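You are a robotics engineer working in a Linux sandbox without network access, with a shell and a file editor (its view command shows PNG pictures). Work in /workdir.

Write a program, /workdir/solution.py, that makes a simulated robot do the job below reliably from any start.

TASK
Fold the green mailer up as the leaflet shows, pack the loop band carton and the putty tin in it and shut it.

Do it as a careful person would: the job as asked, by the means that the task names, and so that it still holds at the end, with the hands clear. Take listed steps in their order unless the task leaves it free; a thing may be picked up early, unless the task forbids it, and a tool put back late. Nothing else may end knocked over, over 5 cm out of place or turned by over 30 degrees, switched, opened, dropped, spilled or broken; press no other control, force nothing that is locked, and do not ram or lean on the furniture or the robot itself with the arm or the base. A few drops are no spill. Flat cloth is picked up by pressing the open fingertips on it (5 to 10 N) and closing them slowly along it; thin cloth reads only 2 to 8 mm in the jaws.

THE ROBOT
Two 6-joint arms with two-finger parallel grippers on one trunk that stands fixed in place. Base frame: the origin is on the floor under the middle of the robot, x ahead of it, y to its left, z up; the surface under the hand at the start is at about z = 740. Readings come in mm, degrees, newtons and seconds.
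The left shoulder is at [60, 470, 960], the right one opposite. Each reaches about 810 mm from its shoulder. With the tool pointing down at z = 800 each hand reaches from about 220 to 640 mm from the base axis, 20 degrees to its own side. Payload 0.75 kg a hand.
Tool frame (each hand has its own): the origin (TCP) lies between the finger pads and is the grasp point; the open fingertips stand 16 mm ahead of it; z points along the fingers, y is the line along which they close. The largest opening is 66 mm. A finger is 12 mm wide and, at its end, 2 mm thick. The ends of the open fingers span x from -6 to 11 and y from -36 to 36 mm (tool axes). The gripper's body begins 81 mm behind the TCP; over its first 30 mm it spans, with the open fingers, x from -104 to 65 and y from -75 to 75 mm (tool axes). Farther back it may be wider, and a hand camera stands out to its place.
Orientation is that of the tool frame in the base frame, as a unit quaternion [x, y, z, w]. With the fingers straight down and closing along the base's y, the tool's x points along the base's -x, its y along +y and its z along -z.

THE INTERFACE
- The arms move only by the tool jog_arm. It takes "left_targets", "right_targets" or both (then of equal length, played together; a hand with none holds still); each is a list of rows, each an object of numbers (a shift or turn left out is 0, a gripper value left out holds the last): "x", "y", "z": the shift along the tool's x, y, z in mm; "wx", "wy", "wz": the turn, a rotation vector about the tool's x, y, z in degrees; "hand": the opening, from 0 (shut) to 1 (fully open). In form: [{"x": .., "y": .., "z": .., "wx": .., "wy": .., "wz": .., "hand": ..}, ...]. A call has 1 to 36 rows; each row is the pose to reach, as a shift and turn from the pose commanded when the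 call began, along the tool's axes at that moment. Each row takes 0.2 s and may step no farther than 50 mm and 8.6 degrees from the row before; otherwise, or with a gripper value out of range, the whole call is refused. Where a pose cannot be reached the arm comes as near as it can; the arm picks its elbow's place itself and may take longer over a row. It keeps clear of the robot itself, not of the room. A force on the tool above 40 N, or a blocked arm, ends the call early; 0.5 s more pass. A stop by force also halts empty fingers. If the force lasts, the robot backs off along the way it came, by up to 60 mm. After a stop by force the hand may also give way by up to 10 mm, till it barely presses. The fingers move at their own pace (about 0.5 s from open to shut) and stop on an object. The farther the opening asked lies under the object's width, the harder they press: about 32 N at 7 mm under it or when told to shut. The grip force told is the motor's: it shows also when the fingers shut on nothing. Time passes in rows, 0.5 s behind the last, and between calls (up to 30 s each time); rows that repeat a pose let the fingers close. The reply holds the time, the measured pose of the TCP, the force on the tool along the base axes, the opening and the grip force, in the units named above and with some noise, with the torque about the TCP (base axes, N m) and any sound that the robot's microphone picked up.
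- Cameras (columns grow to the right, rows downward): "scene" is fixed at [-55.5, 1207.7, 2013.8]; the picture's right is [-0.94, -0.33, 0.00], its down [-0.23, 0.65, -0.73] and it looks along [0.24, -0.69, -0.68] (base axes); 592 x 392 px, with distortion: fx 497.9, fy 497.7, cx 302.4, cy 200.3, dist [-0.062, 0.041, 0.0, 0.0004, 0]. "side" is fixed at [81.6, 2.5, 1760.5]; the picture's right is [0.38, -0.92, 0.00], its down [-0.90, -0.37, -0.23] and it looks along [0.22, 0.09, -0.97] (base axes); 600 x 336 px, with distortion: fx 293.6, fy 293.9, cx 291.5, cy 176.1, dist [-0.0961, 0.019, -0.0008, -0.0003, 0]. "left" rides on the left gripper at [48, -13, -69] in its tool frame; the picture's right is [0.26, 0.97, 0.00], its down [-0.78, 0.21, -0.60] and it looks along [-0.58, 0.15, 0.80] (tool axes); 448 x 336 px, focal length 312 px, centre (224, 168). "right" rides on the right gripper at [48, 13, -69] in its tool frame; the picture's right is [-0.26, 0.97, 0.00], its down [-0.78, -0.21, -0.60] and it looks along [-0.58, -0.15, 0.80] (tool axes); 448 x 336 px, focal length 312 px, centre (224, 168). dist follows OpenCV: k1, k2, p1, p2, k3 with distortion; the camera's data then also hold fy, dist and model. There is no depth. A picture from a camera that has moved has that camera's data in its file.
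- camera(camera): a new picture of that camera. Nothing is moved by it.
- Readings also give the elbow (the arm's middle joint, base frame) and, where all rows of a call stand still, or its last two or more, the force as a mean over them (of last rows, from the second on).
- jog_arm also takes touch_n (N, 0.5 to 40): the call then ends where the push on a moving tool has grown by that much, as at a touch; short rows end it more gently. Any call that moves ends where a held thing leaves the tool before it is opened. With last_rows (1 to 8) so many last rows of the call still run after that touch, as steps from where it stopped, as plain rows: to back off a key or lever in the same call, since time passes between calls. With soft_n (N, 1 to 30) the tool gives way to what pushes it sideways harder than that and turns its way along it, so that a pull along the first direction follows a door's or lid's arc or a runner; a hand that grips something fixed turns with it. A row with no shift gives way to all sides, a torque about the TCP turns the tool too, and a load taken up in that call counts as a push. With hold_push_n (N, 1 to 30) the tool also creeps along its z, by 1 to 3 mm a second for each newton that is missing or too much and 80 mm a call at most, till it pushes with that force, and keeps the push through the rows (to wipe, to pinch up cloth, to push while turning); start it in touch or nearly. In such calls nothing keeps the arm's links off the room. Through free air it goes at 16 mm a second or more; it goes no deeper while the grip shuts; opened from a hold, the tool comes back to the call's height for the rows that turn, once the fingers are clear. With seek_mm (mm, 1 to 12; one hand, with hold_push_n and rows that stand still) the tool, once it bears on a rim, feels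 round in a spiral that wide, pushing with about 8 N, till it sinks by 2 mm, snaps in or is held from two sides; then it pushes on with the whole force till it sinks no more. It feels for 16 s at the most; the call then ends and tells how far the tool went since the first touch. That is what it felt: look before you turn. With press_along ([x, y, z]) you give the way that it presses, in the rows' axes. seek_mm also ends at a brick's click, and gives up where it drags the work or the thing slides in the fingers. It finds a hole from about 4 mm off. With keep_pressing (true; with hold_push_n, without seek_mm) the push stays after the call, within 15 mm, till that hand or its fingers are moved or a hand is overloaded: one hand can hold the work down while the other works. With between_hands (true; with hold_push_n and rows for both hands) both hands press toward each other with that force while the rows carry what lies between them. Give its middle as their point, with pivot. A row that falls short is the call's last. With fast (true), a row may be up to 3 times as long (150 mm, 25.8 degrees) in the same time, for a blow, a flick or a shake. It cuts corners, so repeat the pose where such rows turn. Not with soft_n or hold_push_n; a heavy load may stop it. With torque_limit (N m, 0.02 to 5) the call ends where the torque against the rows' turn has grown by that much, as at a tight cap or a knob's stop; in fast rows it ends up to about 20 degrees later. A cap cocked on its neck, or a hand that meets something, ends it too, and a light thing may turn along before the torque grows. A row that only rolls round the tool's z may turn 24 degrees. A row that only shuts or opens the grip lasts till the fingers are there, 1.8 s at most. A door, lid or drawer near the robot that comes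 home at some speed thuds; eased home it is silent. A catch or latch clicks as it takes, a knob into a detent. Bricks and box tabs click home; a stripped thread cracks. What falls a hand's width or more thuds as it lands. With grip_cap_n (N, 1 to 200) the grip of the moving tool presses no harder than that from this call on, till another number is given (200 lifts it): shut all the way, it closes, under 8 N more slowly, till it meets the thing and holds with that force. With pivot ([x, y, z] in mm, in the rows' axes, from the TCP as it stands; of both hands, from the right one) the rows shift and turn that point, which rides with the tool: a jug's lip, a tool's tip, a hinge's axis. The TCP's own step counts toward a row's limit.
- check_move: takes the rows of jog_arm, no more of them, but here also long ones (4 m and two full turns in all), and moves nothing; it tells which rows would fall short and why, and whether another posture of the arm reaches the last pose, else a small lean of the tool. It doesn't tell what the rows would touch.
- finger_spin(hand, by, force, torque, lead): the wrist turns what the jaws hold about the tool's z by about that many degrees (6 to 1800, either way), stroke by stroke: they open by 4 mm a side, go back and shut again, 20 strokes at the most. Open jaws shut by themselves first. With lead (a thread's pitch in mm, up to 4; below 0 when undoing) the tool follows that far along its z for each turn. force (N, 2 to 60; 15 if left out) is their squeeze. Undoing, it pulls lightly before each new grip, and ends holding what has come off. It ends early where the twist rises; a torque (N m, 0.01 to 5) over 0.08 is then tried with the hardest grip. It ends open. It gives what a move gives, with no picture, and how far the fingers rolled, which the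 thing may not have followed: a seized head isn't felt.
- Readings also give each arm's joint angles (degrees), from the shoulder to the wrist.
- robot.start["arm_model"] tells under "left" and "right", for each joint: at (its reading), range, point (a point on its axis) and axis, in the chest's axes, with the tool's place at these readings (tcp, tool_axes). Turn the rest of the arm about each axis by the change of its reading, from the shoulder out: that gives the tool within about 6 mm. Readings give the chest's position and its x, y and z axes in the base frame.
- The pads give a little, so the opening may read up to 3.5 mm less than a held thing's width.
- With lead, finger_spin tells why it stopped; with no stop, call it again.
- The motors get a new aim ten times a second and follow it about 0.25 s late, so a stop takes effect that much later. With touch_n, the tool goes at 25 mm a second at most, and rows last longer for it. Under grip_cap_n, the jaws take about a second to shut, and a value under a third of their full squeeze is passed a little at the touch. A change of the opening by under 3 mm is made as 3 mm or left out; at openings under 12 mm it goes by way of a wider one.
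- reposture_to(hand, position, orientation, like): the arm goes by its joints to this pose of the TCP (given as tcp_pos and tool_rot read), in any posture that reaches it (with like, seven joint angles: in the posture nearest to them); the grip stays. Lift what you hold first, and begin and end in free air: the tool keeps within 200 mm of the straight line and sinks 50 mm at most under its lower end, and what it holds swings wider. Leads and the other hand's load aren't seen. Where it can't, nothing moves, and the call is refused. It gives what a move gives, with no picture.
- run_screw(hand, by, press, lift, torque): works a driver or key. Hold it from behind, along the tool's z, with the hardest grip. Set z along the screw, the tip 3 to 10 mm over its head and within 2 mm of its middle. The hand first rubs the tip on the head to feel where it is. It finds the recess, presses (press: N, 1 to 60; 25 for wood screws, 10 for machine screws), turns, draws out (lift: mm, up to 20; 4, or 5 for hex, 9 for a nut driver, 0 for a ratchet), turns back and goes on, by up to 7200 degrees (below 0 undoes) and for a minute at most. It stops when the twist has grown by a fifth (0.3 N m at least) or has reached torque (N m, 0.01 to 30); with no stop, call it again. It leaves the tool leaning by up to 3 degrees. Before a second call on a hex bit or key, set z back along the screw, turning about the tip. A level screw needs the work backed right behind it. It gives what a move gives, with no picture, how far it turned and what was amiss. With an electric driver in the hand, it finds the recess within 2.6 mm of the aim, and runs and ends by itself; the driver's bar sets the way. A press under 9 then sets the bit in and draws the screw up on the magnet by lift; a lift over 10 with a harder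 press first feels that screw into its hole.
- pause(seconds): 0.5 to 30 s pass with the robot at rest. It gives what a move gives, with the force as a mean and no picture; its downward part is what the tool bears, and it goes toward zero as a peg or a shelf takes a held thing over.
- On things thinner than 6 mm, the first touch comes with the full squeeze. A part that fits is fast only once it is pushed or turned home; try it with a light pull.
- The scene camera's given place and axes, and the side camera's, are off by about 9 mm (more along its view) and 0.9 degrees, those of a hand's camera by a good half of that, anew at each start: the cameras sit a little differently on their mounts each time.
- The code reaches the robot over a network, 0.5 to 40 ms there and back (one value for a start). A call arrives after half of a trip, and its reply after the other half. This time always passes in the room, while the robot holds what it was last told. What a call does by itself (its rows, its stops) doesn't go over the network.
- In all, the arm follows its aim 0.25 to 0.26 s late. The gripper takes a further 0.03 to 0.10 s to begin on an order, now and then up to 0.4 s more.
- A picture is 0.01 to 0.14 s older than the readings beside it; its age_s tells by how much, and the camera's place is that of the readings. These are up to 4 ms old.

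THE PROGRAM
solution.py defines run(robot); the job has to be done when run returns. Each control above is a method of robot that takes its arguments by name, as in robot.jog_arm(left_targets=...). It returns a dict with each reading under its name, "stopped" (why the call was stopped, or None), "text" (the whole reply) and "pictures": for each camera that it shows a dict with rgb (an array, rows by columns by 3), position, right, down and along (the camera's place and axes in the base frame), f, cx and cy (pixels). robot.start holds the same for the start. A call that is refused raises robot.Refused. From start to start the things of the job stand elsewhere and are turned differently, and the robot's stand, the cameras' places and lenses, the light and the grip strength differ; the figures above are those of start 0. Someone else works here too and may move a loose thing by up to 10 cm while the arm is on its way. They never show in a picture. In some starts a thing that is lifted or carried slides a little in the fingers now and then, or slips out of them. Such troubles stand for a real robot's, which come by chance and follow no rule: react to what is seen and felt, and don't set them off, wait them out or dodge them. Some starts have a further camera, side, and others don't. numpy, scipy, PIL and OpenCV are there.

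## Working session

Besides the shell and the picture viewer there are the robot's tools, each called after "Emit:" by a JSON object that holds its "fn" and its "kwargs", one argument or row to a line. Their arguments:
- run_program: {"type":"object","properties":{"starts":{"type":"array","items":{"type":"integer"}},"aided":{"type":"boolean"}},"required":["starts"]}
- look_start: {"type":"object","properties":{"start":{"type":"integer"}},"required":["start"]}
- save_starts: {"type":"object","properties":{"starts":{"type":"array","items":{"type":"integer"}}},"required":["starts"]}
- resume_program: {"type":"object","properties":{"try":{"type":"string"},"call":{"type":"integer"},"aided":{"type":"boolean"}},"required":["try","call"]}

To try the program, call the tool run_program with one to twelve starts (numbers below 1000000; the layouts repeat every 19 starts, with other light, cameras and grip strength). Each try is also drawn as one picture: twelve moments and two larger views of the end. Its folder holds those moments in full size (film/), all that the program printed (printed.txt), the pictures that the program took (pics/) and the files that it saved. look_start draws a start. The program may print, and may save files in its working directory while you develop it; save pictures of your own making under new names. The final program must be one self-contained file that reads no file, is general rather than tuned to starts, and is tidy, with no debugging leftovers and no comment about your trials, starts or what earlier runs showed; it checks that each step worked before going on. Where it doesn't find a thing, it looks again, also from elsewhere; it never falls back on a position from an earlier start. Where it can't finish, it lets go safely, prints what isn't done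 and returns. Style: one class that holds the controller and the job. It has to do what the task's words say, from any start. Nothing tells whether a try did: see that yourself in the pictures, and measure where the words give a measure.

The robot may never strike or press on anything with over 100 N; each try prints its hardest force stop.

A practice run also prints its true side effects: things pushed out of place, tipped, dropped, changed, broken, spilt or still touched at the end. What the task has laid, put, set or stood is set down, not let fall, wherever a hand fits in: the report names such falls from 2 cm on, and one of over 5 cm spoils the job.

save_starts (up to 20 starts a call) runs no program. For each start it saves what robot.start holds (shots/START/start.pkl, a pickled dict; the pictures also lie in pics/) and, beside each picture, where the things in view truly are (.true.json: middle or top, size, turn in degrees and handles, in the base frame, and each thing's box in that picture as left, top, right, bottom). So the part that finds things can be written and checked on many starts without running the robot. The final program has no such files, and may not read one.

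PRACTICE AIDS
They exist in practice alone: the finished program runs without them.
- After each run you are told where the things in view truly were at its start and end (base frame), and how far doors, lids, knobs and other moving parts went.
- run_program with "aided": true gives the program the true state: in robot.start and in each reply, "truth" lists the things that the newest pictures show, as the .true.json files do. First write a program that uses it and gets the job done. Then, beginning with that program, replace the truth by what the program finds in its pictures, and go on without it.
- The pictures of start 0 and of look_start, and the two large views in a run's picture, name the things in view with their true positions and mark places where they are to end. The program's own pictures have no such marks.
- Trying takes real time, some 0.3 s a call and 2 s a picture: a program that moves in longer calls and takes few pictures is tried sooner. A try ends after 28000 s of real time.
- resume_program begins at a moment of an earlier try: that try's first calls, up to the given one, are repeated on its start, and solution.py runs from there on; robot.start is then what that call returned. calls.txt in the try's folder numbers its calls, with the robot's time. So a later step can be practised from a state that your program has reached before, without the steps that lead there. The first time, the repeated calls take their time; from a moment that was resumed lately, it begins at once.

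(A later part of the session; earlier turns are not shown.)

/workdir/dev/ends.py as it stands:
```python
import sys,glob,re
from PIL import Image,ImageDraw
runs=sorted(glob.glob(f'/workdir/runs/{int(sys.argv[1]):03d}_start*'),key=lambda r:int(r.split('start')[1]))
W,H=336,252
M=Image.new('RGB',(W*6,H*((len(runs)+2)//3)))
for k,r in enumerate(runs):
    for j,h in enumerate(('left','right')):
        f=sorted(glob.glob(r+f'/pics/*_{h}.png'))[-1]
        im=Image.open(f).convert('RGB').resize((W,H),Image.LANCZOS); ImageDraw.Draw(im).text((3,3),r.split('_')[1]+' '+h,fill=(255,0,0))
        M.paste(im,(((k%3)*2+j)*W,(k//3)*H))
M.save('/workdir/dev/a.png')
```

```bash
cd /workdir; cat src/f_pack.py; ls runs/093_start446 | head; cat runs/093_start446/printed.txt; tail -40 runs/093_start446/calls.txt | cut -c1-200; ls runs/093_start446/pics | tail -20
```

```text
    # ---------------------------------------------------------------- the carton and the tin

    def over_floor(self, place):
        return (np.abs(self.local(place[:3])[:2]) < (62, 98)).all()

    def spot_item(self, item, picture):
        """The best fit of a thing's place (x, y, z, heading) in a picture, and how good it is."""
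        (eye, axes), best = picture['camera'], (None, 0.0)
        for patch in patches(tint(picture['rgb'], item) * picture['usable'] > 1):
            ray = rays_of(picture, axes, patch.mean(0))[0]
            spot = eye + ray * (TABLE + 15 - eye[2]) / min(ray[2], -0.01)
            if 140 < spot[0] < 760 and abs(spot[1]) < 620:
                floor = TABLE + CARD * self.over_floor(spot)
                fitter, spin = (fit_carton, 90) if item is CARTON else (fit_tin, 0)
                fit = fitter(picture, patch, [*spot[:2], floor, 0], [28, 28, 0, spin])
                best = max(best, fit, key=lambda fit: fit[1])
        return best

    def look_at(self, spot, distance):
        """A picture of a spot on the table, taken with the hand of that side; None if it is out of reach."""
        hand = 'left' if spot[1] > 0 else 'right'
        for tilt in (-20, 0, 20):
            pose = self.view_pose(hand, np.array([*spot[:2], TABLE]), distance, tilt, 0, 0)
            if self.joints_for(hand, pose) is not None and self.room(pose) > 20:
                self.travel(hand, pose)
                return self.look(hand)
        return None

    def travel(self, hand, goal):
        """Takes one hand to a pose, over the mailer, with the other hand out of the way."""
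        if abs(self.aim[OTHER[hand]].p[1]) < 300:
            self.swing(**{OTHER[hand]: self.park_pose(OTHER[hand])})
        self.swing(**{hand: goal})

    def find(self, item):
        """Looks for a thing where it was last seen, then farther and farther from there."""
        last = self.places.get(item.name, (330, 330 if item is CARTON else -330))[:2]
        spots = [(x, y * side) for x, y in SEARCH_SPOTS for side in (1, -1)]
        for spot in [last] + sorted(spots, key=lambda spot: np.hypot(*np.subtract(spot, last))):
            for distance, enough in ((380, 0.6), (280, 0.35)):
                picture = self.look_at(spot, distance)
                spot, quality = self.spot_item(item, picture) if picture else (None, 0.0)
                self.note('look', item.name, spot, quality, self.titem(item))
                if quality < 0.25:
                    break
                if quality > enough:
                    self.places[item.name] = spot
                    return spot
        raise Failed(f'the {item.name} was not found')

    @staticmethod
    def corners(item, place):
        return place[:3] + item.corners @ turn(place[3] * Z).T

    @staticmethod
    def item_grip(item, place, tilt, gap=OPENING):
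        """The pose that grips a thing at this place; the hand leans away from its camera's side."""
        frame = turn(place[3] * Z)
        return Pose(place[:3] + frame @ [-item.offset, 0, GRIP_HEIGHT], frame @ turn(-tilt * Y) @ tool_axes(-Z, X), gap)

    def ease(self, hand, pose):
        """How much room a pose has: to the stand (also as the robot reckons), the mailer and the joints' ends."""
        joints = [self.joints_for(hand, raised(pose, lift)) for lift in (0, 80)]
        if any(q is None for q in joints):
            return -np.inf
        spare = np.degrees(np.minimum(joints - JOINT_MIN - [0, 0, 0.2, 0, 0, 0], JOINT_MAX - joints)).min()
        p, R = self.motor_pose(hand, joints[0], pose.push, 0.0)
        reckoned = self.room(Pose(p + R @ TIP, R, pose.gap)) - 4
        return min(self.room(pose), reckoned, self.card_room([pose], 30)[0], spare, 15)

    def draw_out(self, hand, item, place, toward):
        """Slides a thing that the open hand cannot get at toward a spot with more room, with a finger on its top."""
        top, way = place[:3] + ITEM_HEIGHT * Z, np.append(toward - place[:2], 0)
        way *= min(1.0, 60 / (np.linalg.norm(way) + 1e-6))
        pose = max((Pose(top, self.view_pose(hand, top, 0, tilt, heading, 0).R, 0.0)
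                    for tilt in (0, -15, 15, -30, 30, 42) for heading in (0, 35, -35)),
                   key=lambda pose: min(self.ease(hand, pose), self.ease(hand, pose._replace(p=top + way))))
        if self.ease(hand, pose) < 5:
            raise Failed(f'the {item.name} lies out of reach')
        self.travel(hand, raised(pose, 80))
        self.press(**{hand: pose._replace(push=-4 * Z)})
        self.move(**{hand: pose._replace(p=top + way, push=way / 40 - 4 * Z)}, speed=40, rest=1)
        self.let_up([hand], 80)
        self.places[item.name] = top + way

    def take(self, item, goals):
        """Grips a thing in a way that suits one of the goals; gives the hand, its tilt and that goal."""
        misses = 0
        for _ in range(7):
            place = self.find(item)
            hand = 'left' if place[1] > 0 else 'right'
            choices = [(place + [0, 0, 0, spin], tilt, goal) for tilt in (10, 0, 16) for goal in goals(hand)
                       for spin in range(0, 360, item.alike)]
            place, tilt, goal = max(choices, key=lambda choice: self.merit(hand, item, *choice))
            grip = self.item_grip(item, place, tilt)
            if self.ease(hand, grip) < 9 or misses == 2:
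                self.draw_out(hand, item, place, goal[:2] if self.over_floor(place) else (310, 320 * SIDE[hand]))
                misses = 0
                continue
            peek = grip._replace(p=grip.p + 85 * Z + (item.offset + 35 - tilt) * turn(place[3] * Z)[:, 0])
            if self.joints_for(hand, peek) is None or min(self.room(peek), self.card_room([peek], 30)[0]) < 10:
                peek = raised(grip, 85)
            self.travel(hand, peek)
            seen, quality = self.spot_item(item, self.look(hand))
            self.note('peek', seen, quality, 'grip', place, tilt, goal, self.titem(item))
            if quality < 0.4 or np.linalg.norm(seen[:2] - place[:2]) > 12:
                self.move(**{hand: raised(peek, 60)})
                continue
            place = np.append(seen[:3], place[3] + (item is CARTON) * ((seen[3] - place[3] + 90) % 180 - 90))
            grip = self.item_grip(item, place, tilt)
            if self.lower(hand, grip):
                self.move(**{hand: grip._replace(gap=item.width - 6)}, rest=4)
                self.note('gripped', self.reading[hand + '_gripper_width'], self.reading[hand + '_finger_force'])
                if self.holds(hand, item) and abs(self.slid(hand, item, tilt)) < 8:
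                    return hand, tilt, goal
            self.let_go(hand, OPENING)
            misses += 1
        raise Failed(f'the {item.name} could not be gripped')

    def lower(self, hand, grip):
        """Lowers the open hand round a thing by stages, so as not to press on it; tells whether it got down."""
        self.move(**{hand: raised(grip, 50)})
        free = self.reading[hand + '_ft_force'][2]
        for height in (10, 5, 0):
            self.move(**{hand: raised(grip, height)}, speed=50, rest=1)
            if self.pose(hand).p[2] > grip.p[2] + height + 4 or self.reading[hand + '_ft_force'][2] > free + 18:
                return False
        return True

    def merit(self, hand, item, place, tilt, goal):
        """How good a grip is: with room at both ends of the way, and with little rolling of the wrist between them."""
        grips = [self.item_grip(item, end, tilt) for end in (place, goal)]
        first, last = (self.joints_for(hand, grip) for grip in grips)
        if first is None or last is None:
            return -np.inf
        return min(self.ease(hand, grip) for grip in grips) - 0.01 * np.degrees(abs(first[5] - last[5]))

    def holds(self, hand, item):
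        width, force = self.reading[hand + '_gripper_width'], self.reading[hand + '_finger_force']
        return abs(width - item.width + 1) < 4.5 and force > 6

    def let_go(self, hand, gap, height=110):
        here = self.aim[hand]._replace(gap=gap)
        self.move(**{hand: here}, rest=3)
        self.move(**{hand: here._replace(p=np.append(here.p[:2], TABLE + height))}, speed=100)
        self.move(**{hand: self.aim[hand]._replace(gap=OPENING)}, rest=2)

    def route(self, hand, goal):
        """The poses by which a thing is carried: low over the table, round the lid and over the side wall."""
        def at(pose, height, aside=-np.inf):
            outward = SIDE[hand] * max(aside - SIDE[hand] * self.local(pose.p)[1], 0)
            return pose._replace(p=np.append(pose.p[:2], TABLE + height) + self.way(0, outward, 0))

        start = self.aim[hand]
        if self.angles['back'] < 30:
            return [at(start, 32), at(goal, 32)]
        if self.over_floor(start.p):
            return [at(start, 88), at(goal, 88)]
        gate = goal._replace(p=goal.p - self.way(18, 0, 0))
        return [at(start, 32), at(start, 36, 275), at(gate, 40, 275), at(gate, 88, 175), at(goal, 88)]

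    def carry(self, item, goals):
        """Picks a thing up and sets it down at a goal; tells whether it stayed in the fingers."""
        hand, tilt, goal = self.take(item, goals)
        down = self.item_grip(item, goal, tilt, item.width - 6)
        self.load = hand, item, [self.aim[hand]]
        for pose in self.route(hand, down):
            if self.holds(hand, item):
                self.swing(**{hand: pose})
                self.load[2].append(pose)
        if self.holds(hand, item):
            slid = self.slid(hand, item, tilt)
            if abs(slid) > 14:
                raise Failed(f'the {item.name} has slid in the fingers')
            shift = (slid - np.clip(slid, -2, 2)) * turn(goal[3] * Z)[:, 0]
            self.move(**{hand: [pose._replace(p=pose.p - shift) for pose in (self.aim[hand], down)]}, speed=50, rest=1)
        kept, self.load = self.holds(hand, item), None
        self.note('carried', kept, self.pose(hand).p - down.p, self.titem(item))
        self.places[item.name] = self.pose(hand).p
        self.let_go(hand, item.width + 8)
        return kept

    def put_back(self):
        """Takes the carried thing back along its way and sets it down where it was."""
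        (hand, item, poses), self.load = self.load, None
        if self.holds(hand, item):
            self.move(**{hand: poses[::-1]}, speed=80, rest=1)
        self.let_go(hand, item.width + 8)

    def slid(self, hand, item, tilt):
        """How far a held carton lies along its length from where it should, judged by the end that the hand sees."""
        if item is not CARTON:
            return 0.0
        picture, pose = self.look(hand), self.pose(hand)
        (eye, axes), seen = picture['camera'], patches(tint(picture['rgb'], item) > 1)
        if not seen:
            return np.inf
        frame = pose.R @ self.item_grip(item, np.zeros(4), tilt).R.T
        eye = (eye - pose.p) @ frame - [item.offset, 0, ITEM_HEIGHT - GRIP_HEIGHT]
        rays = rays_of(picture, axes, max(seen, key=len)) @ frame
        shift = np.percentile(eye[0] - rays[:, 0] * eye[2] / rays[:, 2], 0.5) - item.corners[:, 0].min() - 1
        self.note('slid', shift)
        return shift

    def clutter(self, item, place, spot):
        """The share of the table at a spot, as much as a thing needs, that something other than this thing covers."""
        picture = self.look_at(spot, 330)
        if picture is None:
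            return 1.0
        length, width, _ = item.corners.max(0) + 12
        patch = np.array([(x, y, 0) for x in np.arange(-length, length, 3) for y in np.arange(-width, width, 3)])
        pixels, own = (project(picture, *picture['camera'], points)
                       for points in (patch + [*spot, TABLE], self.corners(item, place)))
        own = cv2.convexHull(np.float32(own))
        pixels = pixels[[cv2.pointPolygonTest(own, tuple(pixel), True) < -12 for pixel in pixels]]
        shades = np.log([sample(picture['rgb'][..., k].astype(float), pixels) + 10 for k in range(3)]).T
        shades -= np.median(shades, 0)
        return np.sum((np.abs(shades).max(1) > 0.5) | (np.ptp(shades, axis=1) > 0.16)) / len(patch)

    def set_aside(self, item):
        """Moves a thing that lies where the hands will sweep while they fold."""
        for _ in range(5):
            place = self.find(item)
            x, y, _ = np.abs(self.corners(item, place)).T
            if not (((y < 292) & (x < 555)) | ((y < 385) & (352 < x) & (x < 550))).any():
                return
            clutter = {}
            for x, y in item.spots:
                spot = x, y * np.sign(place[1])
                clutter[spot] = self.clutter(item, place, spot)
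                if clutter[spot] < 0.01:
                    break
            self.note('clutter', clutter)
            spot = min(clutter, key=clutter.get)
            goals = [np.array([*spot, TABLE, spin]) for spin in range(0, 360, item.alike)]
            self.attempt(lambda: self.carry(item, lambda hand: goals))
        raise Failed(f'the {item.name} could not be moved out of the way')

    def pack(self, item):
        """Sets a thing down on the mailer's floor, on the side that is still free."""
        def berths(hand):
            u, v = item.berth
            others = [self.local(self.places[name][:3])[1] for name in self.packed]
            return [np.append(self.at(u, v * (-np.sign(others[0]) if others else SIDE[hand]), CARD), self.box[2])]

        self.carry(item, berths)

    def lies_inside(self, item):
        """Whether a thing lies on the mailer's floor, clear of where the flap and the wings go."""
        corners = np.array([self.local(corner) for corner in self.corners(item, self.find(item))])
        self.note('packed', corners.min(0), corners.max(0))
        return corners[:, 0].min() > -55 and corners[:, 0].max() < 64 and np.abs(corners[:, 1]).max() < 82
calls.txt
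film
film.png
pics
printed.txt
solution.py
Stopped: the putty tin is not packed. Not done: pack the carton and the tin; shut the lid; take the hands away.
381 779.3 s jog_arm
382 779.3 s camera
383 780.1 s reposture_to
384 780.9 s reposture_to
385 786.4 s jog_arm
386 789.6 s jog_arm
387 789.6 s camera
388 789.7 s camera
389 793.2 s jog_arm
390 796.3 s jog_arm
391 796.4 s camera
392 798.3 s jog_arm
393 798.3 s camera
394 804.0 s jog_arm
395 804.0 s camera
396 804.9 s reposture_to
397 805.6 s reposture_to
398 811.2 s jog_arm
399 814.3 s jog_arm
400 814.4 s camera
401 814.4 s camera
402 817.9 s jog_arm
403 821.1 s jog_arm
404 821.1 s camera
405 823.1 s jog_arm
406 823.1 s camera
407 828.8 s jog_arm
408 828.8 s camera
409 829.6 s reposture_to
410 830.4 s reposture_to
411 835.9 s jog_arm
412 839.1 s jog_arm
413 839.1 s camera
414 839.2 s camera
415 842.7 s jog_arm
416 845.8 s jog_arm
417 845.8 s camera
418 846.6 s reposture_to
419 847.4 s reposture_to
420 849.7 s jog_arm
447_right.json
447_right.png
449_right.json
449_right.png
455_left.json
455_left.png
456_right.json
456_right.png
459_right.json
459_right.png
461_right.json
461_right.png
464_right.json
464_right.png
470_left.json
470_left.png
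471_right.json
471_right.png
474_right.json
474_right.png
```

```bash
cd /workdir; python3 dev/ends.py 93; cat dev/pm.py
```

```text
import sys,glob
from PIL import Image,ImageDraw
n,st=sys.argv[1].split(':'); r=glob.glob(f'/workdir/runs/{int(n):03d}_start{st}')[0]
a,b=map(int,sys.argv[2].split('-')); cols=int(sys.argv[3]) if len(sys.argv)>3 else 4
fs=[f for f in sorted(glob.glob(r+'/pics/*.png')) if a<=int(f.split('/')[-1][:3])<=b]
W,H=448,336; M=Image.new('RGB',(W*cols,H*((len(fs)+cols-1)//cols)))
for k,f in enumerate(fs):
    im=Image.open(f).convert('RGB').resize((W,H)).rotate(180); ImageDraw.Draw(im).text((3,3),f.split('/')[-1],fill=(255,0,0)); M.paste(im,((k%cols)*W,(k//cols)*H))
M.save('/workdir/dev/'+(sys.argv[4] if len(sys.argv)>4 else 'a')+'.png')
```

View /workdir/dev/a.png

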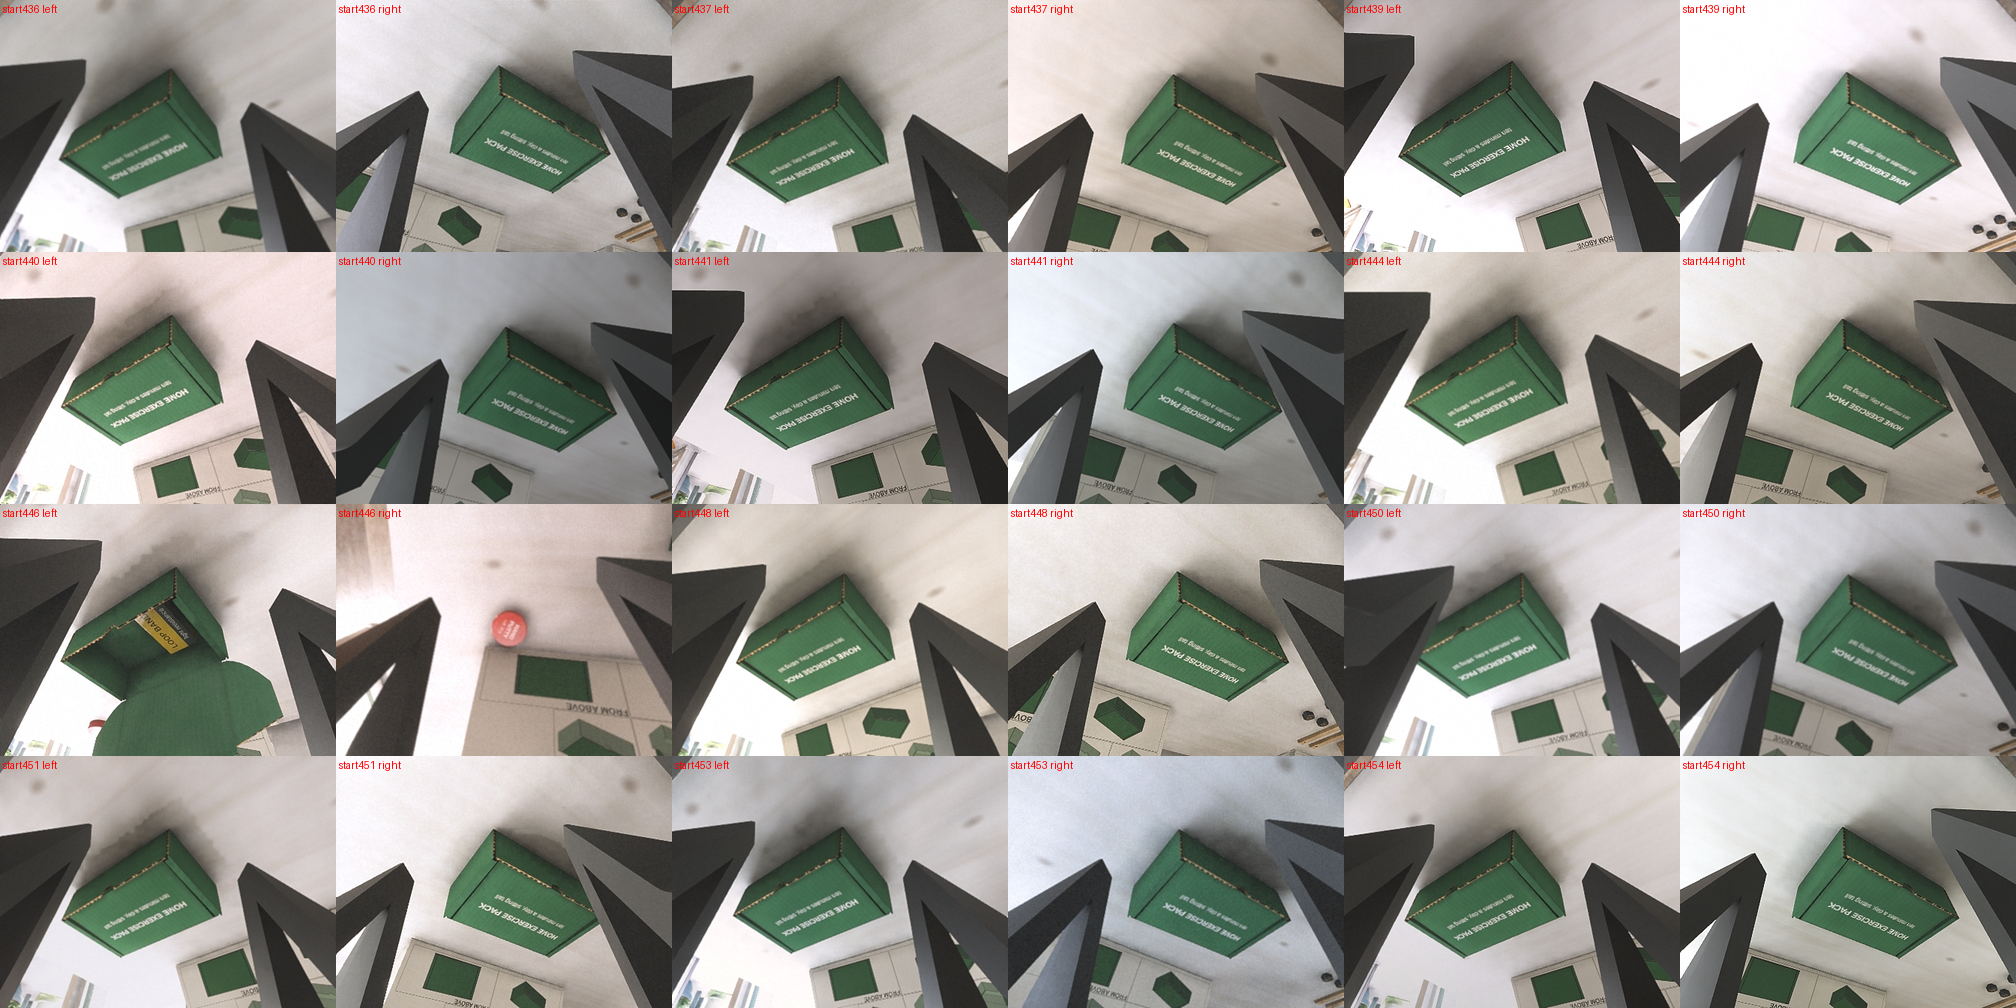

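```bash
cd /workdir; python3 dev/pm.py 93:446 420-480 4 b; sed -n 355,382p runs/093_start446/calls.txt; cat src/g_job.py
```

```text
355 727.2 s jog_arm
356 728.7 s jog_arm
357 730.5 s jog_arm
358 731.8 s jog_arm
359 737.4 s jog_arm
360 737.4 s camera
361 737.4 s camera
362 741.0 s jog_arm
363 742.9 s jog_arm
364 742.9 s camera
365 746.5 s jog_arm
366 748.8 s jog_arm
367 748.9 s camera
368 754.5 s jog_arm
369 754.5 s camera
370 755.4 s reposture_to
371 756.1 s reposture_to
372 761.7 s jog_arm
373 764.8 s jog_arm
374 764.9 s camera
375 764.9 s camera
376 768.4 s jog_arm
377 771.6 s jog_arm
378 771.6 s camera
379 773.6 s jog_arm
380 773.6 s camera
381 779.3 s jog_arm
382 779.3 s camera

    # ---------------------------------------------------------------- the job

    def attempt(self, step):
        """Does a step; if it goes wrong, lets go and draws the hands back."""
        try:
            step()
        except Failed as trouble:
            self.note('TROUBLE', trouble, self.tsum())
            self.retreat()

    def repeat(self, what, step, done, doubts=()):
        """Does a step and looks at what came of it, up to four times."""
        for _ in range(4):
            self.attempt(step)
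            self.inspect(*doubts)
            if done():
                return
            self.note('AGAIN', what)
        raise Failed(what)

    def bring(self, goal, slack=1.0):
        """Slides the mailer to where both hands can work on it."""
        def near():
            return (np.abs(self.box - goal) < slack * np.array([15, 20, 6])).all()

        if not near():
            self.repeat('the mailer is not within reach',
                        lambda: self.shift_mailer(goal + (0, 0, np.clip(goal[2] - self.box[2], -4, 4))), near)

    def make_back(self):
        def step():
            if self.angles['back'] < 5:
                self.bring(FLAT_STATION)
            self.raise_back()

        self.inspect()
        self.repeat('the back wall does not stand', step, lambda: self.angles['back'] > 70,
                    [between('back', 0, 120), between('left wing', -40, 60),
                     *(between(hand + ' back ear', -60, 10) for hand in HANDS)])

    def make_front(self):
        def step():
            self.bring(FRONT_STATION, next(slacks))
            self.raise_front()

        slacks = iter((1.0, 0.6, 0.8, 1.0))
        self.repeat('the front wall does not stand', step, lambda: self.angles['front'] > 70,
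                    [between('front', 0, 120), *(between(hand + ' front ear', -60, 10) for hand in HANDS)])

    def ears_in(self, hand):
        return self.angles[hand + ' wall'] > 30 or min(self.angles[f'{hand} {end} ear'] for end in ('front', 'back')) >= 75

    def lies_flat(self, hand):
        edge = self.local(self.on(hand + ' lining', (0, 228.5 * SIDE[hand], 0), self.angles))
        return self.angles[hand + ' wall'] < 30 and edge[2] < 20

    def rolled(self, hand):
        return self.angles[hand + ' wall'] > 80 and self.angles[hand + ' rim'] + self.angles[hand + ' lining'] > 140

    @staticmethod
    def ear_doubts(hand):
        return [between(f'{hand} {end} ear', -50, 110) for end in ('front', 'back')]

    @staticmethod
    def side_doubts(hand):
        return [[{hand + part: angle for part, angle in zip(SIDE_PARTS, state)} for state in SIDE_STATES]]

    def make_ears(self, hand):
        for angle in (145, 152, 158):
            if self.ears_in(hand):
                return
            for end in ('front', 'back'):
                if self.angles[f'{hand} {end} ear'] < 75:
                    self.fold_ear(hand, end, angle)
            self.inspect(*self.ear_doubts(hand), hands=[hand])

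    def make_side(self, hand):
        if not self.ears_in(hand):
            raise Failed(f'the {hand} ears do not stay in')
        if self.angles['back'] < 85.5:
            self.right_back(hand)
        if not self.rolled(hand):
            self.clicks = 0
        for _ in range(3):
            if self.lies_flat(hand):
                self.pry_side(hand)
                self.inspect(*self.side_doubts(hand), hands=[hand])
        if self.lies_flat(hand):
            raise Failed(f'the {hand} side does not stay off the table')
        if sum(self.angles[hand + part] for part in SIDE_PARTS) > 110:
            self.catch_side(hand)
        else:
            self.lift_side(hand)
        self.tuck_side(hand)
        if self.clicks < 2:
            self.inspect(*self.side_doubts(hand), hands=[hand])
        if self.rolled(hand):
            self.seat_rim(hand)

    def holding(self, hand, *steps):
        """Has the other hand do these steps while this one holds the mailer by its front wall."""
        worker = OTHER[hand]
        self.clamp(hand)
        self.inspect(*self.side_doubts(worker) if self.angles[worker + ' wall'] > 10 else [], hands=[worker])
        for step in steps:
            step(worker)
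        self.unclamp(hand)

    def make_left_ears(self):
        self.repeat('the left ears do not stay in', lambda: self.holding('right', self.make_ears),
                    lambda: self.ears_in('left'), self.ear_doubts('left'))

    def roll_side(self, hand):
        """Rolls a side in till it stands and both its tabs have clicked."""
        try:
            self.repeat(f'the {hand} side is not rolled in',
                        lambda: self.holding(OTHER[hand], self.make_ears, self.make_side),
                        lambda: self.rolled(hand) and self.clicks >= 2, self.side_doubts(hand))
        except Failed:
            if not self.rolled(hand):
                raise
            print(f'The {hand} side stands, but its tabs were not heard to click home.')

    def pack_both(self):
        for item in (CARTON, TIN):
            self.repeat(f'the {item.name} is not packed', lambda: self.pack(item), lambda: self.lies_inside(item))
            self.packed.append(item.name)

    def flap_inside(self):
        return self.angles['lid'] > 60 and self.local(self.on('flap', (301, 0, 0), self.angles))[0] > -74

    def shut(self):
        def step():
            if self.flap_inside():
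                return self.press_lid()
            self.fold_flap()
            self.inspect(between('lid', 10, 70), between('flap', 0, 100), hands=['left'])
            self.tuck_flap()
            self.let_up(['right'], 50)

        self.repeat('the wings are not turned in', self.fold_wings,
                    lambda: self.angles['lid'] > 15 and min(self.angles[hand + ' wing'] for hand in HANDS) > 70,
                    [between('lid', 0, 70), *(between(hand + ' wing', -10, 100) for hand in HANDS)])
        self.repeat('the lid is not shut', step, lambda: self.angles['lid'] > 83 and self.flap_inside(), [LID_STATES])

    def clear_place(self):
        for item in (CARTON, TIN):
            self.set_aside(item)

    def stages(self):
        return [('find the mailer', self.survey),
                ('make room for folding', self.clear_place),
                ('stand the back wall up', self.make_back),
                ('stand the front wall up', self.make_front),
                ('fold the left ears in', self.make_left_ears),
                ('fold the right ears in and roll the right side in', lambda: self.roll_side('right')),
                ('roll the left side in', lambda: self.roll_side('left')),
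                ('pack the carton and the tin', self.pack_both),
                ('shut the lid', self.shut),
                ('take the hands away', self.park)]

    def give_up(self):
        """Lets go and draws back; if the hands cannot get away, at least opens them."""
        try:
            self.retreat()
        except Failed:
            for hand in HANDS:
                if not self.load or self.load[0] != hand:
                    self.robot.jog_arm(**{hand + '_targets': [{'hand': 0.6}] * 3})

    def work(self):
        stages = self.stages()
        for k, (_, stage) in enumerate(stages):
            try:
                stage()
            except Failed as trouble:
                self.give_up()
                print(f'Stopped: {trouble}. Not done: {"; ".join(what for what, _ in stages[k:])}.')
                return
        print('The mailer is folded, packed and shut.')


def run(robot):
    MailerPacker(robot).work()
```

View /workdir/dev/b.png

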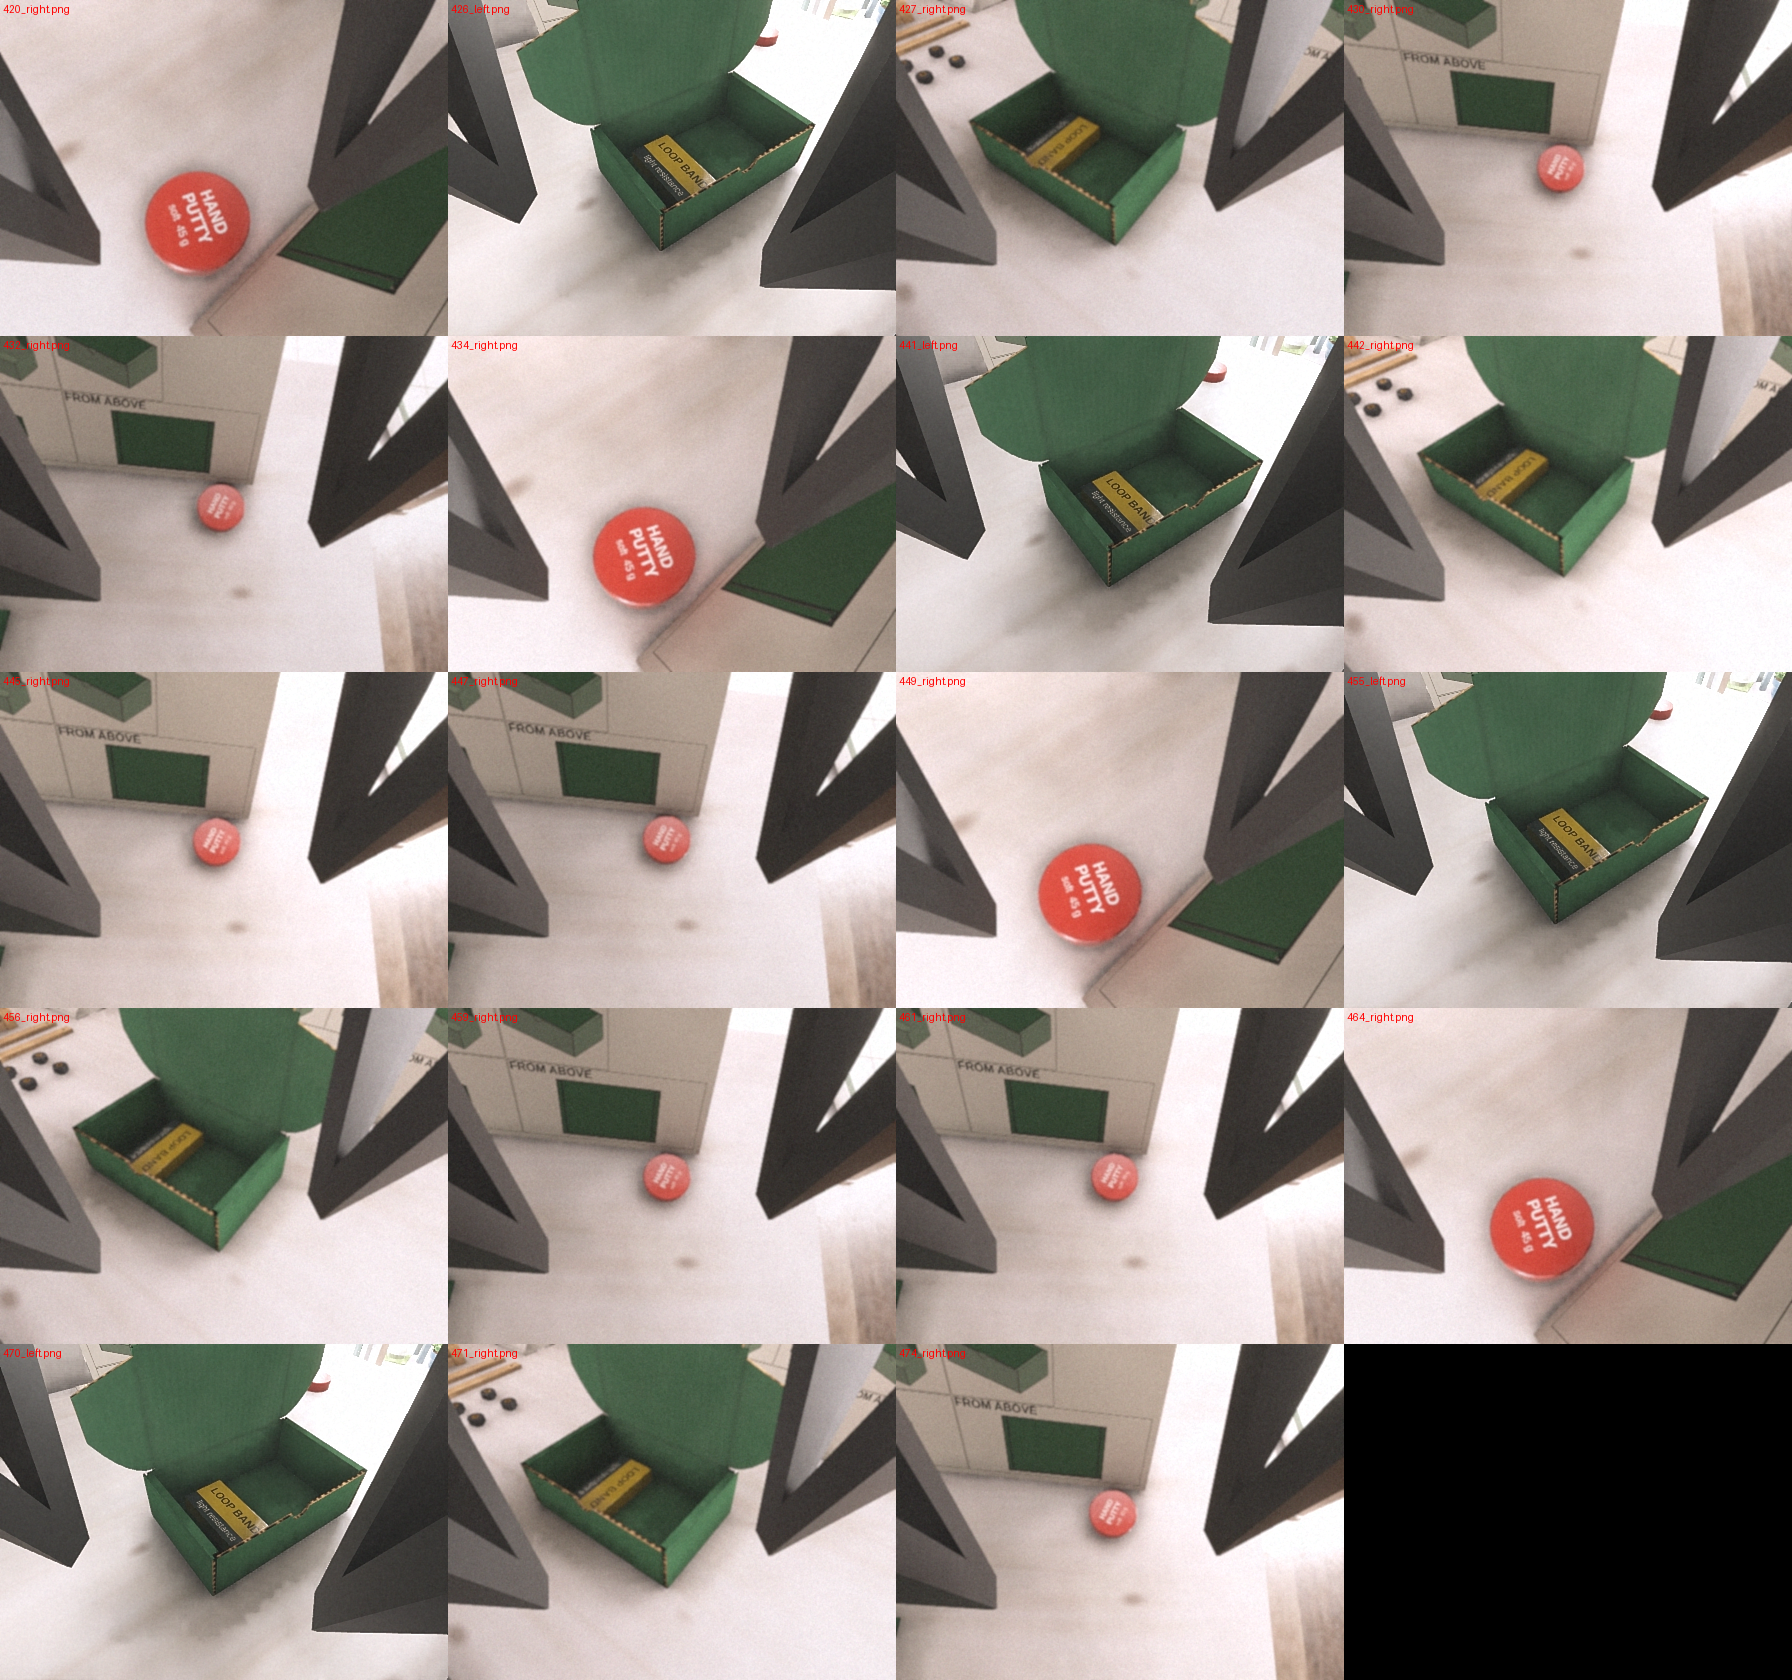

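```bash
cd /workdir; cat src/b_arm.py; sh dev/go.sh packed
```

```text
class MailerPacker:
    """The controller of both arms and the job."""

    def __init__(self, robot):
        self.robot = robot
        self.reading = robot.start
        self.command = {}
        self.drift = {hand: np.zeros(6) for hand in HANDS}
        self.aim = {}
        self.errors = {hand: np.zeros(18) for hand in HANDS}
        self.mount = {}
        self.clear_view = {}
        self.sightings = []
        self.box = None
        self.places = {}
        self.packed = []
        self.load = None
        self.clicks = 0
        self.angles = dict.fromkeys(list(PANELS)[1:], 0.0)
        for hand in HANDS:
            place, axes = camera_pose(robot.start['pictures'][hand])
            p, R = forward(hand, self.joints(hand))[:2]
            self.mount[hand] = R.T @ (place - p), R.T @ axes
            self.aim[hand] = self.pose(hand)

    # ---------------------------------------------------------------- where the hands truly are

    def joints(self, hand):
        R = Rotation.from_quat(self.reading[hand + '_tool_rot']).as_matrix()
        q = inverse(hand, np.array(self.reading[hand + '_tcp_pos'], float), R)
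        return q if q is not None else np.radians(np.delete(self.reading[hand + '_joint angles'], 2))

    def true_tool(self, hand, q, errors=None):
        """The TCP and tool axes at the joint readings q, with the arm's errors taken out.

        errors: six joint offsets, shift and turn of the arm's base, shift and turn of its camera.
        """
        e = self.errors[hand] if errors is None else errors
        p, R = forward(hand, q + np.radians(e[:6]))[:2]
        lean = turn(e[9:12])
        return shoulder(hand) + e[6:9] + lean @ (p - shoulder(hand)), lean @ R

    def true_camera(self, hand, q, errors=None):
        e = self.errors[hand] if errors is None else errors
        p, R = self.true_tool(hand, q, e)
        place, axes = self.mount[hand]
        return p + R @ (place + e[12:15]), R @ turn(e[15:18]) @ axes

    def pose(self, hand):
        p, R = self.true_tool(hand, self.joints(hand))
        return Pose(p + R @ TIP, R, self.reading[hand + '_gripper_width'])

    def joints_for(self, hand, pose):
        """The joint readings at which the hand truly has this pose; None if it cannot."""
        e = self.errors[hand]
        back = turn(-e[9:12])
        q = inverse(hand, shoulder(hand) + back @ (pose.p - pose.R @ TIP - shoulder(hand) - e[6:9]), back @ pose.R)
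        if q is None:
            return None
        q = q - np.radians(e[:6])
        return q if (q > JOINT_MIN).all() and (q < JOINT_MAX).all() else None

    @staticmethod
    def room(pose):
        """How far the hand's body is from the table, and the whole hand from the stand that the arms are on."""
        body = pose.p + (HAND_HULL - TIP) @ pose.R.T
        tips = pose.p + np.outer(np.sign(HAND_HULL[:, 1]) * (pose.gap / 2 + 2), pose.R[:, 1])
        points = np.linspace(tips, body, 13).reshape(-1, 3)
        return min(body[:, 2].min() - TABLE, np.maximum(points[:, 0] - STAND_FRONT, points[:, 2] - STAND_TOP).min())

    # ---------------------------------------------------------------- moving

    def order(self, control, **arguments):
        try:
            self.reading = getattr(self.robot, control)(**arguments)
        except self.robot.Refused as refusal:
            raise Failed(f'the robot refused a move: {refusal}') from refusal

    def wait(self, seconds):
        self.order('pause', seconds=seconds)

    @staticmethod
    def loads(hand, q, push):
        """The joint torques (N m) that bear the arm's weight, and those that make the push."""
        p, R, axes, points = forward(hand, q)
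        masses = ((0.8, points[1:3].mean(0), 2), (0.75, points[2:4].mean(0), 3),
                  (0.9, points[3] + R @ [-15, 0, 75], 6))
        weight = np.zeros(6)
        for mass, centre, n in masses:
            weight[:n] += 9.81e-3 * mass * np.cross(axes, centre - points)[:n, 2]
        return weight, 1e-3 * np.cross(axes, p + R @ TIP - points) @ np.asarray(push, float)

    def motor_pose(self, hand, q, push, drift):
        """What to command so that the soft, dragging joints come to rest at q."""
        weight, work = self.loads(hand, q, push)
        drag = JOINT_DRAG + np.array([0, 0.07 * abs(weight[1]), 0, 0, 0, 0])
        return forward(hand, q + np.radians(JOINT_BIAS + JOINT_SAG * weight + JOINT_GIVE * work + drag * drift))[:2]

    def anchor(self, hand):
        """Commands the present pose anew, so that later shifts start from a known command."""
        here = self.pose(hand)
        self.drift[hand] = np.zeros(6)
        p, R = self.motor_pose(hand, self.joints(hand), here.push, 0.0)
        self.order('reposture_to', hand=hand, position=p.tolist(), orientation=Rotation.from_matrix(R).as_quat().tolist())
        self.command[hand], self.aim[hand] = (p, R), here._replace(gap=self.aim[hand].gap)

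    def steps(self, paths, speed, spin):
        """Both hands' paths cut into rows; a path that is shorter waits at its end."""
        rows = {hand: [] for hand in paths}
        last = {hand: self.aim[hand] for hand in paths}
        for k in range(max(map(len, paths.values()))):
            goals = {hand: path[min(k, len(path) - 1)] for hand, path in paths.items()}
            turns = {hand: rotvec(last[hand].R.T @ goal.R) for hand, goal in goals.items()}
            n = max(max(np.linalg.norm(goal.p - last[hand].p) / speed, np.linalg.norm(turns[hand]) / spin)
                    for hand, goal in goals.items())
            n = max(1, int(np.ceil(5 * n - 1e-6)))
            for hand, goal in goals.items():
                a = last[hand]
                gap = a.gap if goal.gap is None else goal.gap
                for t in np.arange(1, n + 1) / n:
                    rows[hand].append(Pose(a.p + t * (goal.p - a.p), a.R @ turn(t * turns[hand]),
                                           a.gap + t * (gap - a.gap),
                                           (1 - t) * np.asarray(a.push) + t * np.asarray(goal.push)))
                last[hand] = rows[hand][-1]
        return rows

    def move(self, speed=150.0, spin=33.0, rest=0, **paths):
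        """Takes the hands along straight pieces through lists of poses (mm/s, degrees/s)."""
        paths = {hand: [path] if isinstance(path, Pose) else list(path) for hand, path in paths.items()}
        rows = {hand: poses + poses[-1:] * rest for hand, poses in self.steps(paths, speed, spin).items()}
        plan = {hand: self.motor_rows(hand, poses) for hand, poses in rows.items()}
        count, idle = len(next(iter(plan.values()))), {hand: self.aim[hand] for hand in HANDS if hand not in plan}
        for first in range(0, count, 36):
            stop = self.play({hand: plan[hand][first:first + 36] for hand in plan})
            if stop and 'left the tool' not in self.reading['text']:
                raise Failed('a hand met something on its way')
            if stop:
                done = min(first + stop, count - 1)
                return self.move(speed, spin, **idle, **{hand: poses[done:] for hand, poses in rows.items()})

    def motor_rows(self, hand, poses):
        drift, rows = self.drift[hand], []
        q = self.joints_for(hand, self.aim[hand])
        q = self.joints(hand) if q is None else q
        for pose in poses:
            before, q = q, self.joints_for(hand, pose)
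            if q is None:
                raise Failed(f'the {hand} hand cannot reach {np.round(pose.p).tolist()}')
            drift = np.clip(drift + np.degrees(q - before) / 0.15, -1, 1)
            rows.append((pose, drift, self.motor_pose(hand, q, pose.push, drift)))
        return rows

    def play(self, plan):
        """One call of jog_arm; gives the row at which it was stopped, or 0. A stop voids both hands' commands."""
        targets = {}
        for hand, rows in plan.items():
            p0, R0 = self.command[hand]
            targets[hand + '_targets'] = [
                dict(zip(('x', 'y', 'z', 'wx', 'wy', 'wz', 'hand'),
                         map(float, [*R0.T @ (p - p0), *rotvec(R0.T @ R), np.clip(pose.gap / OPENING, 0, 1)])))
                for pose, _, (p, R) in rows]
        self.order('jog_arm', **targets)
        self.clicks += self.reading['text'].count('click')
        stop = 0
        if self.reading['stopped'] or 'out of reach' in self.reading['text']:
            row = re.search(r'in row (\d+)', self.reading['text'])
            stop = min(int(row[1]) if row else 36, len(rows))
        for hand, rows in plan.items():
            self.aim[hand], self.drift[hand], self.command[hand] = rows[stop - 1]
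        if stop:
            reason = self.reading['text']
            for hand in HANDS:
                self.anchor(hand)
            self.reading = dict(self.reading, text=reason)
        return stop

    def swing(self, **goals):
        """Takes the hands to their goals through free air."""
        self.move(speed=190.0, spin=35.0, rest=1, **{hand: self.free_path(hand, goal) for hand, goal in goals.items()})

    def free_path(self, hand, goal):
        """A path on which the joints turn evenly, bulged outward or upward as far as the card needs it."""
        start, a, b = self.aim[hand], self.joints(hand), self.joints_for(hand, goal)
        if b is None:
            raise Failed(f'the {hand} hand cannot reach {np.round(goal.p).tolist()}')
        plain = []
        for t in np.linspace(0, 1, 7)[1:-1]:
            p, R = self.true_tool(hand, a + t * (b - a))
            p = p + R @ TIP
            plain.append(Pose(np.append(p[:2], max(p[2], min(start.p[2], goal.p[2]))), R, goal.gap))
        if self.box is None:
            return plain + [goal]
        enough, best = min(20, *self.card_room([start, goal]) - 2), (-np.inf, plain)
        for out, up in DETOURS:
            path = [pose._replace(p=pose.p + share * (out * SIDE[hand] * Y + up * Z))
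                    for pose, share in zip(plain, (0.7, 1, 1, 1, 0.7))]
            poses = self.steps({hand: path + [goal]}, 75, 30)[hand]
            if all(self.joints_for(hand, pose) is not None for pose in poses):
                room = self.card_room(poses).min()
                best = max(best, (min(room, enough) - 0.04 * (out + up), path), key=lambda choice: choice[0])
                if room >= enough:
                    break
        if out or up: self.note('detour', hand, best[1][2].p - plain[2].p, enough, best[0])
        return best[1] + [goal]

    # ---------------------------------------------------------------- the mailer's frame

    def at(self, u, v, w):
        return np.array([*self.box[:2], TABLE]) + self.way(u, v, w)

    def way(self, u, v, w):
        return about_z(np.radians(self.box[2])) @ np.array([u, v, w], float)

    def local(self, p):
        return (p - np.array([*self.box[:2], TABLE])) @ about_z(np.radians(self.box[2]))

    def on(self, name, point, angles):
        """Where a point of the flat blank is when the creases stand at these angles."""
        R, shift = folded(name, angles)
        return self.at(*R @ np.array(point, float) + shift)

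    def card_room(self, poses, spared=0):
        """How far the hand is from the card at each pose; spared is a length of the fingertips to leave out."""
        turns, shifts = shaped(self.angles)
        fingers, rooms = FINGER_SKIN[FINGER_SKIN[:, 2] <= 16 - spared], []
        for pose in poses:
            skin = np.vstack([HAND_SKIN, fingers * [1, 0.45 * pose.gap, 1]])
            flat = (self.local(pose.p + (skin - TIP) @ pose.R.T) - shifts[:, None]) @ turns
            rooms.append(np.linalg.norm(flat - np.clip(flat, BOUNDS[:, :1], BOUNDS[:, 1:]), axis=-1).min())
        return np.array(rooms)
```

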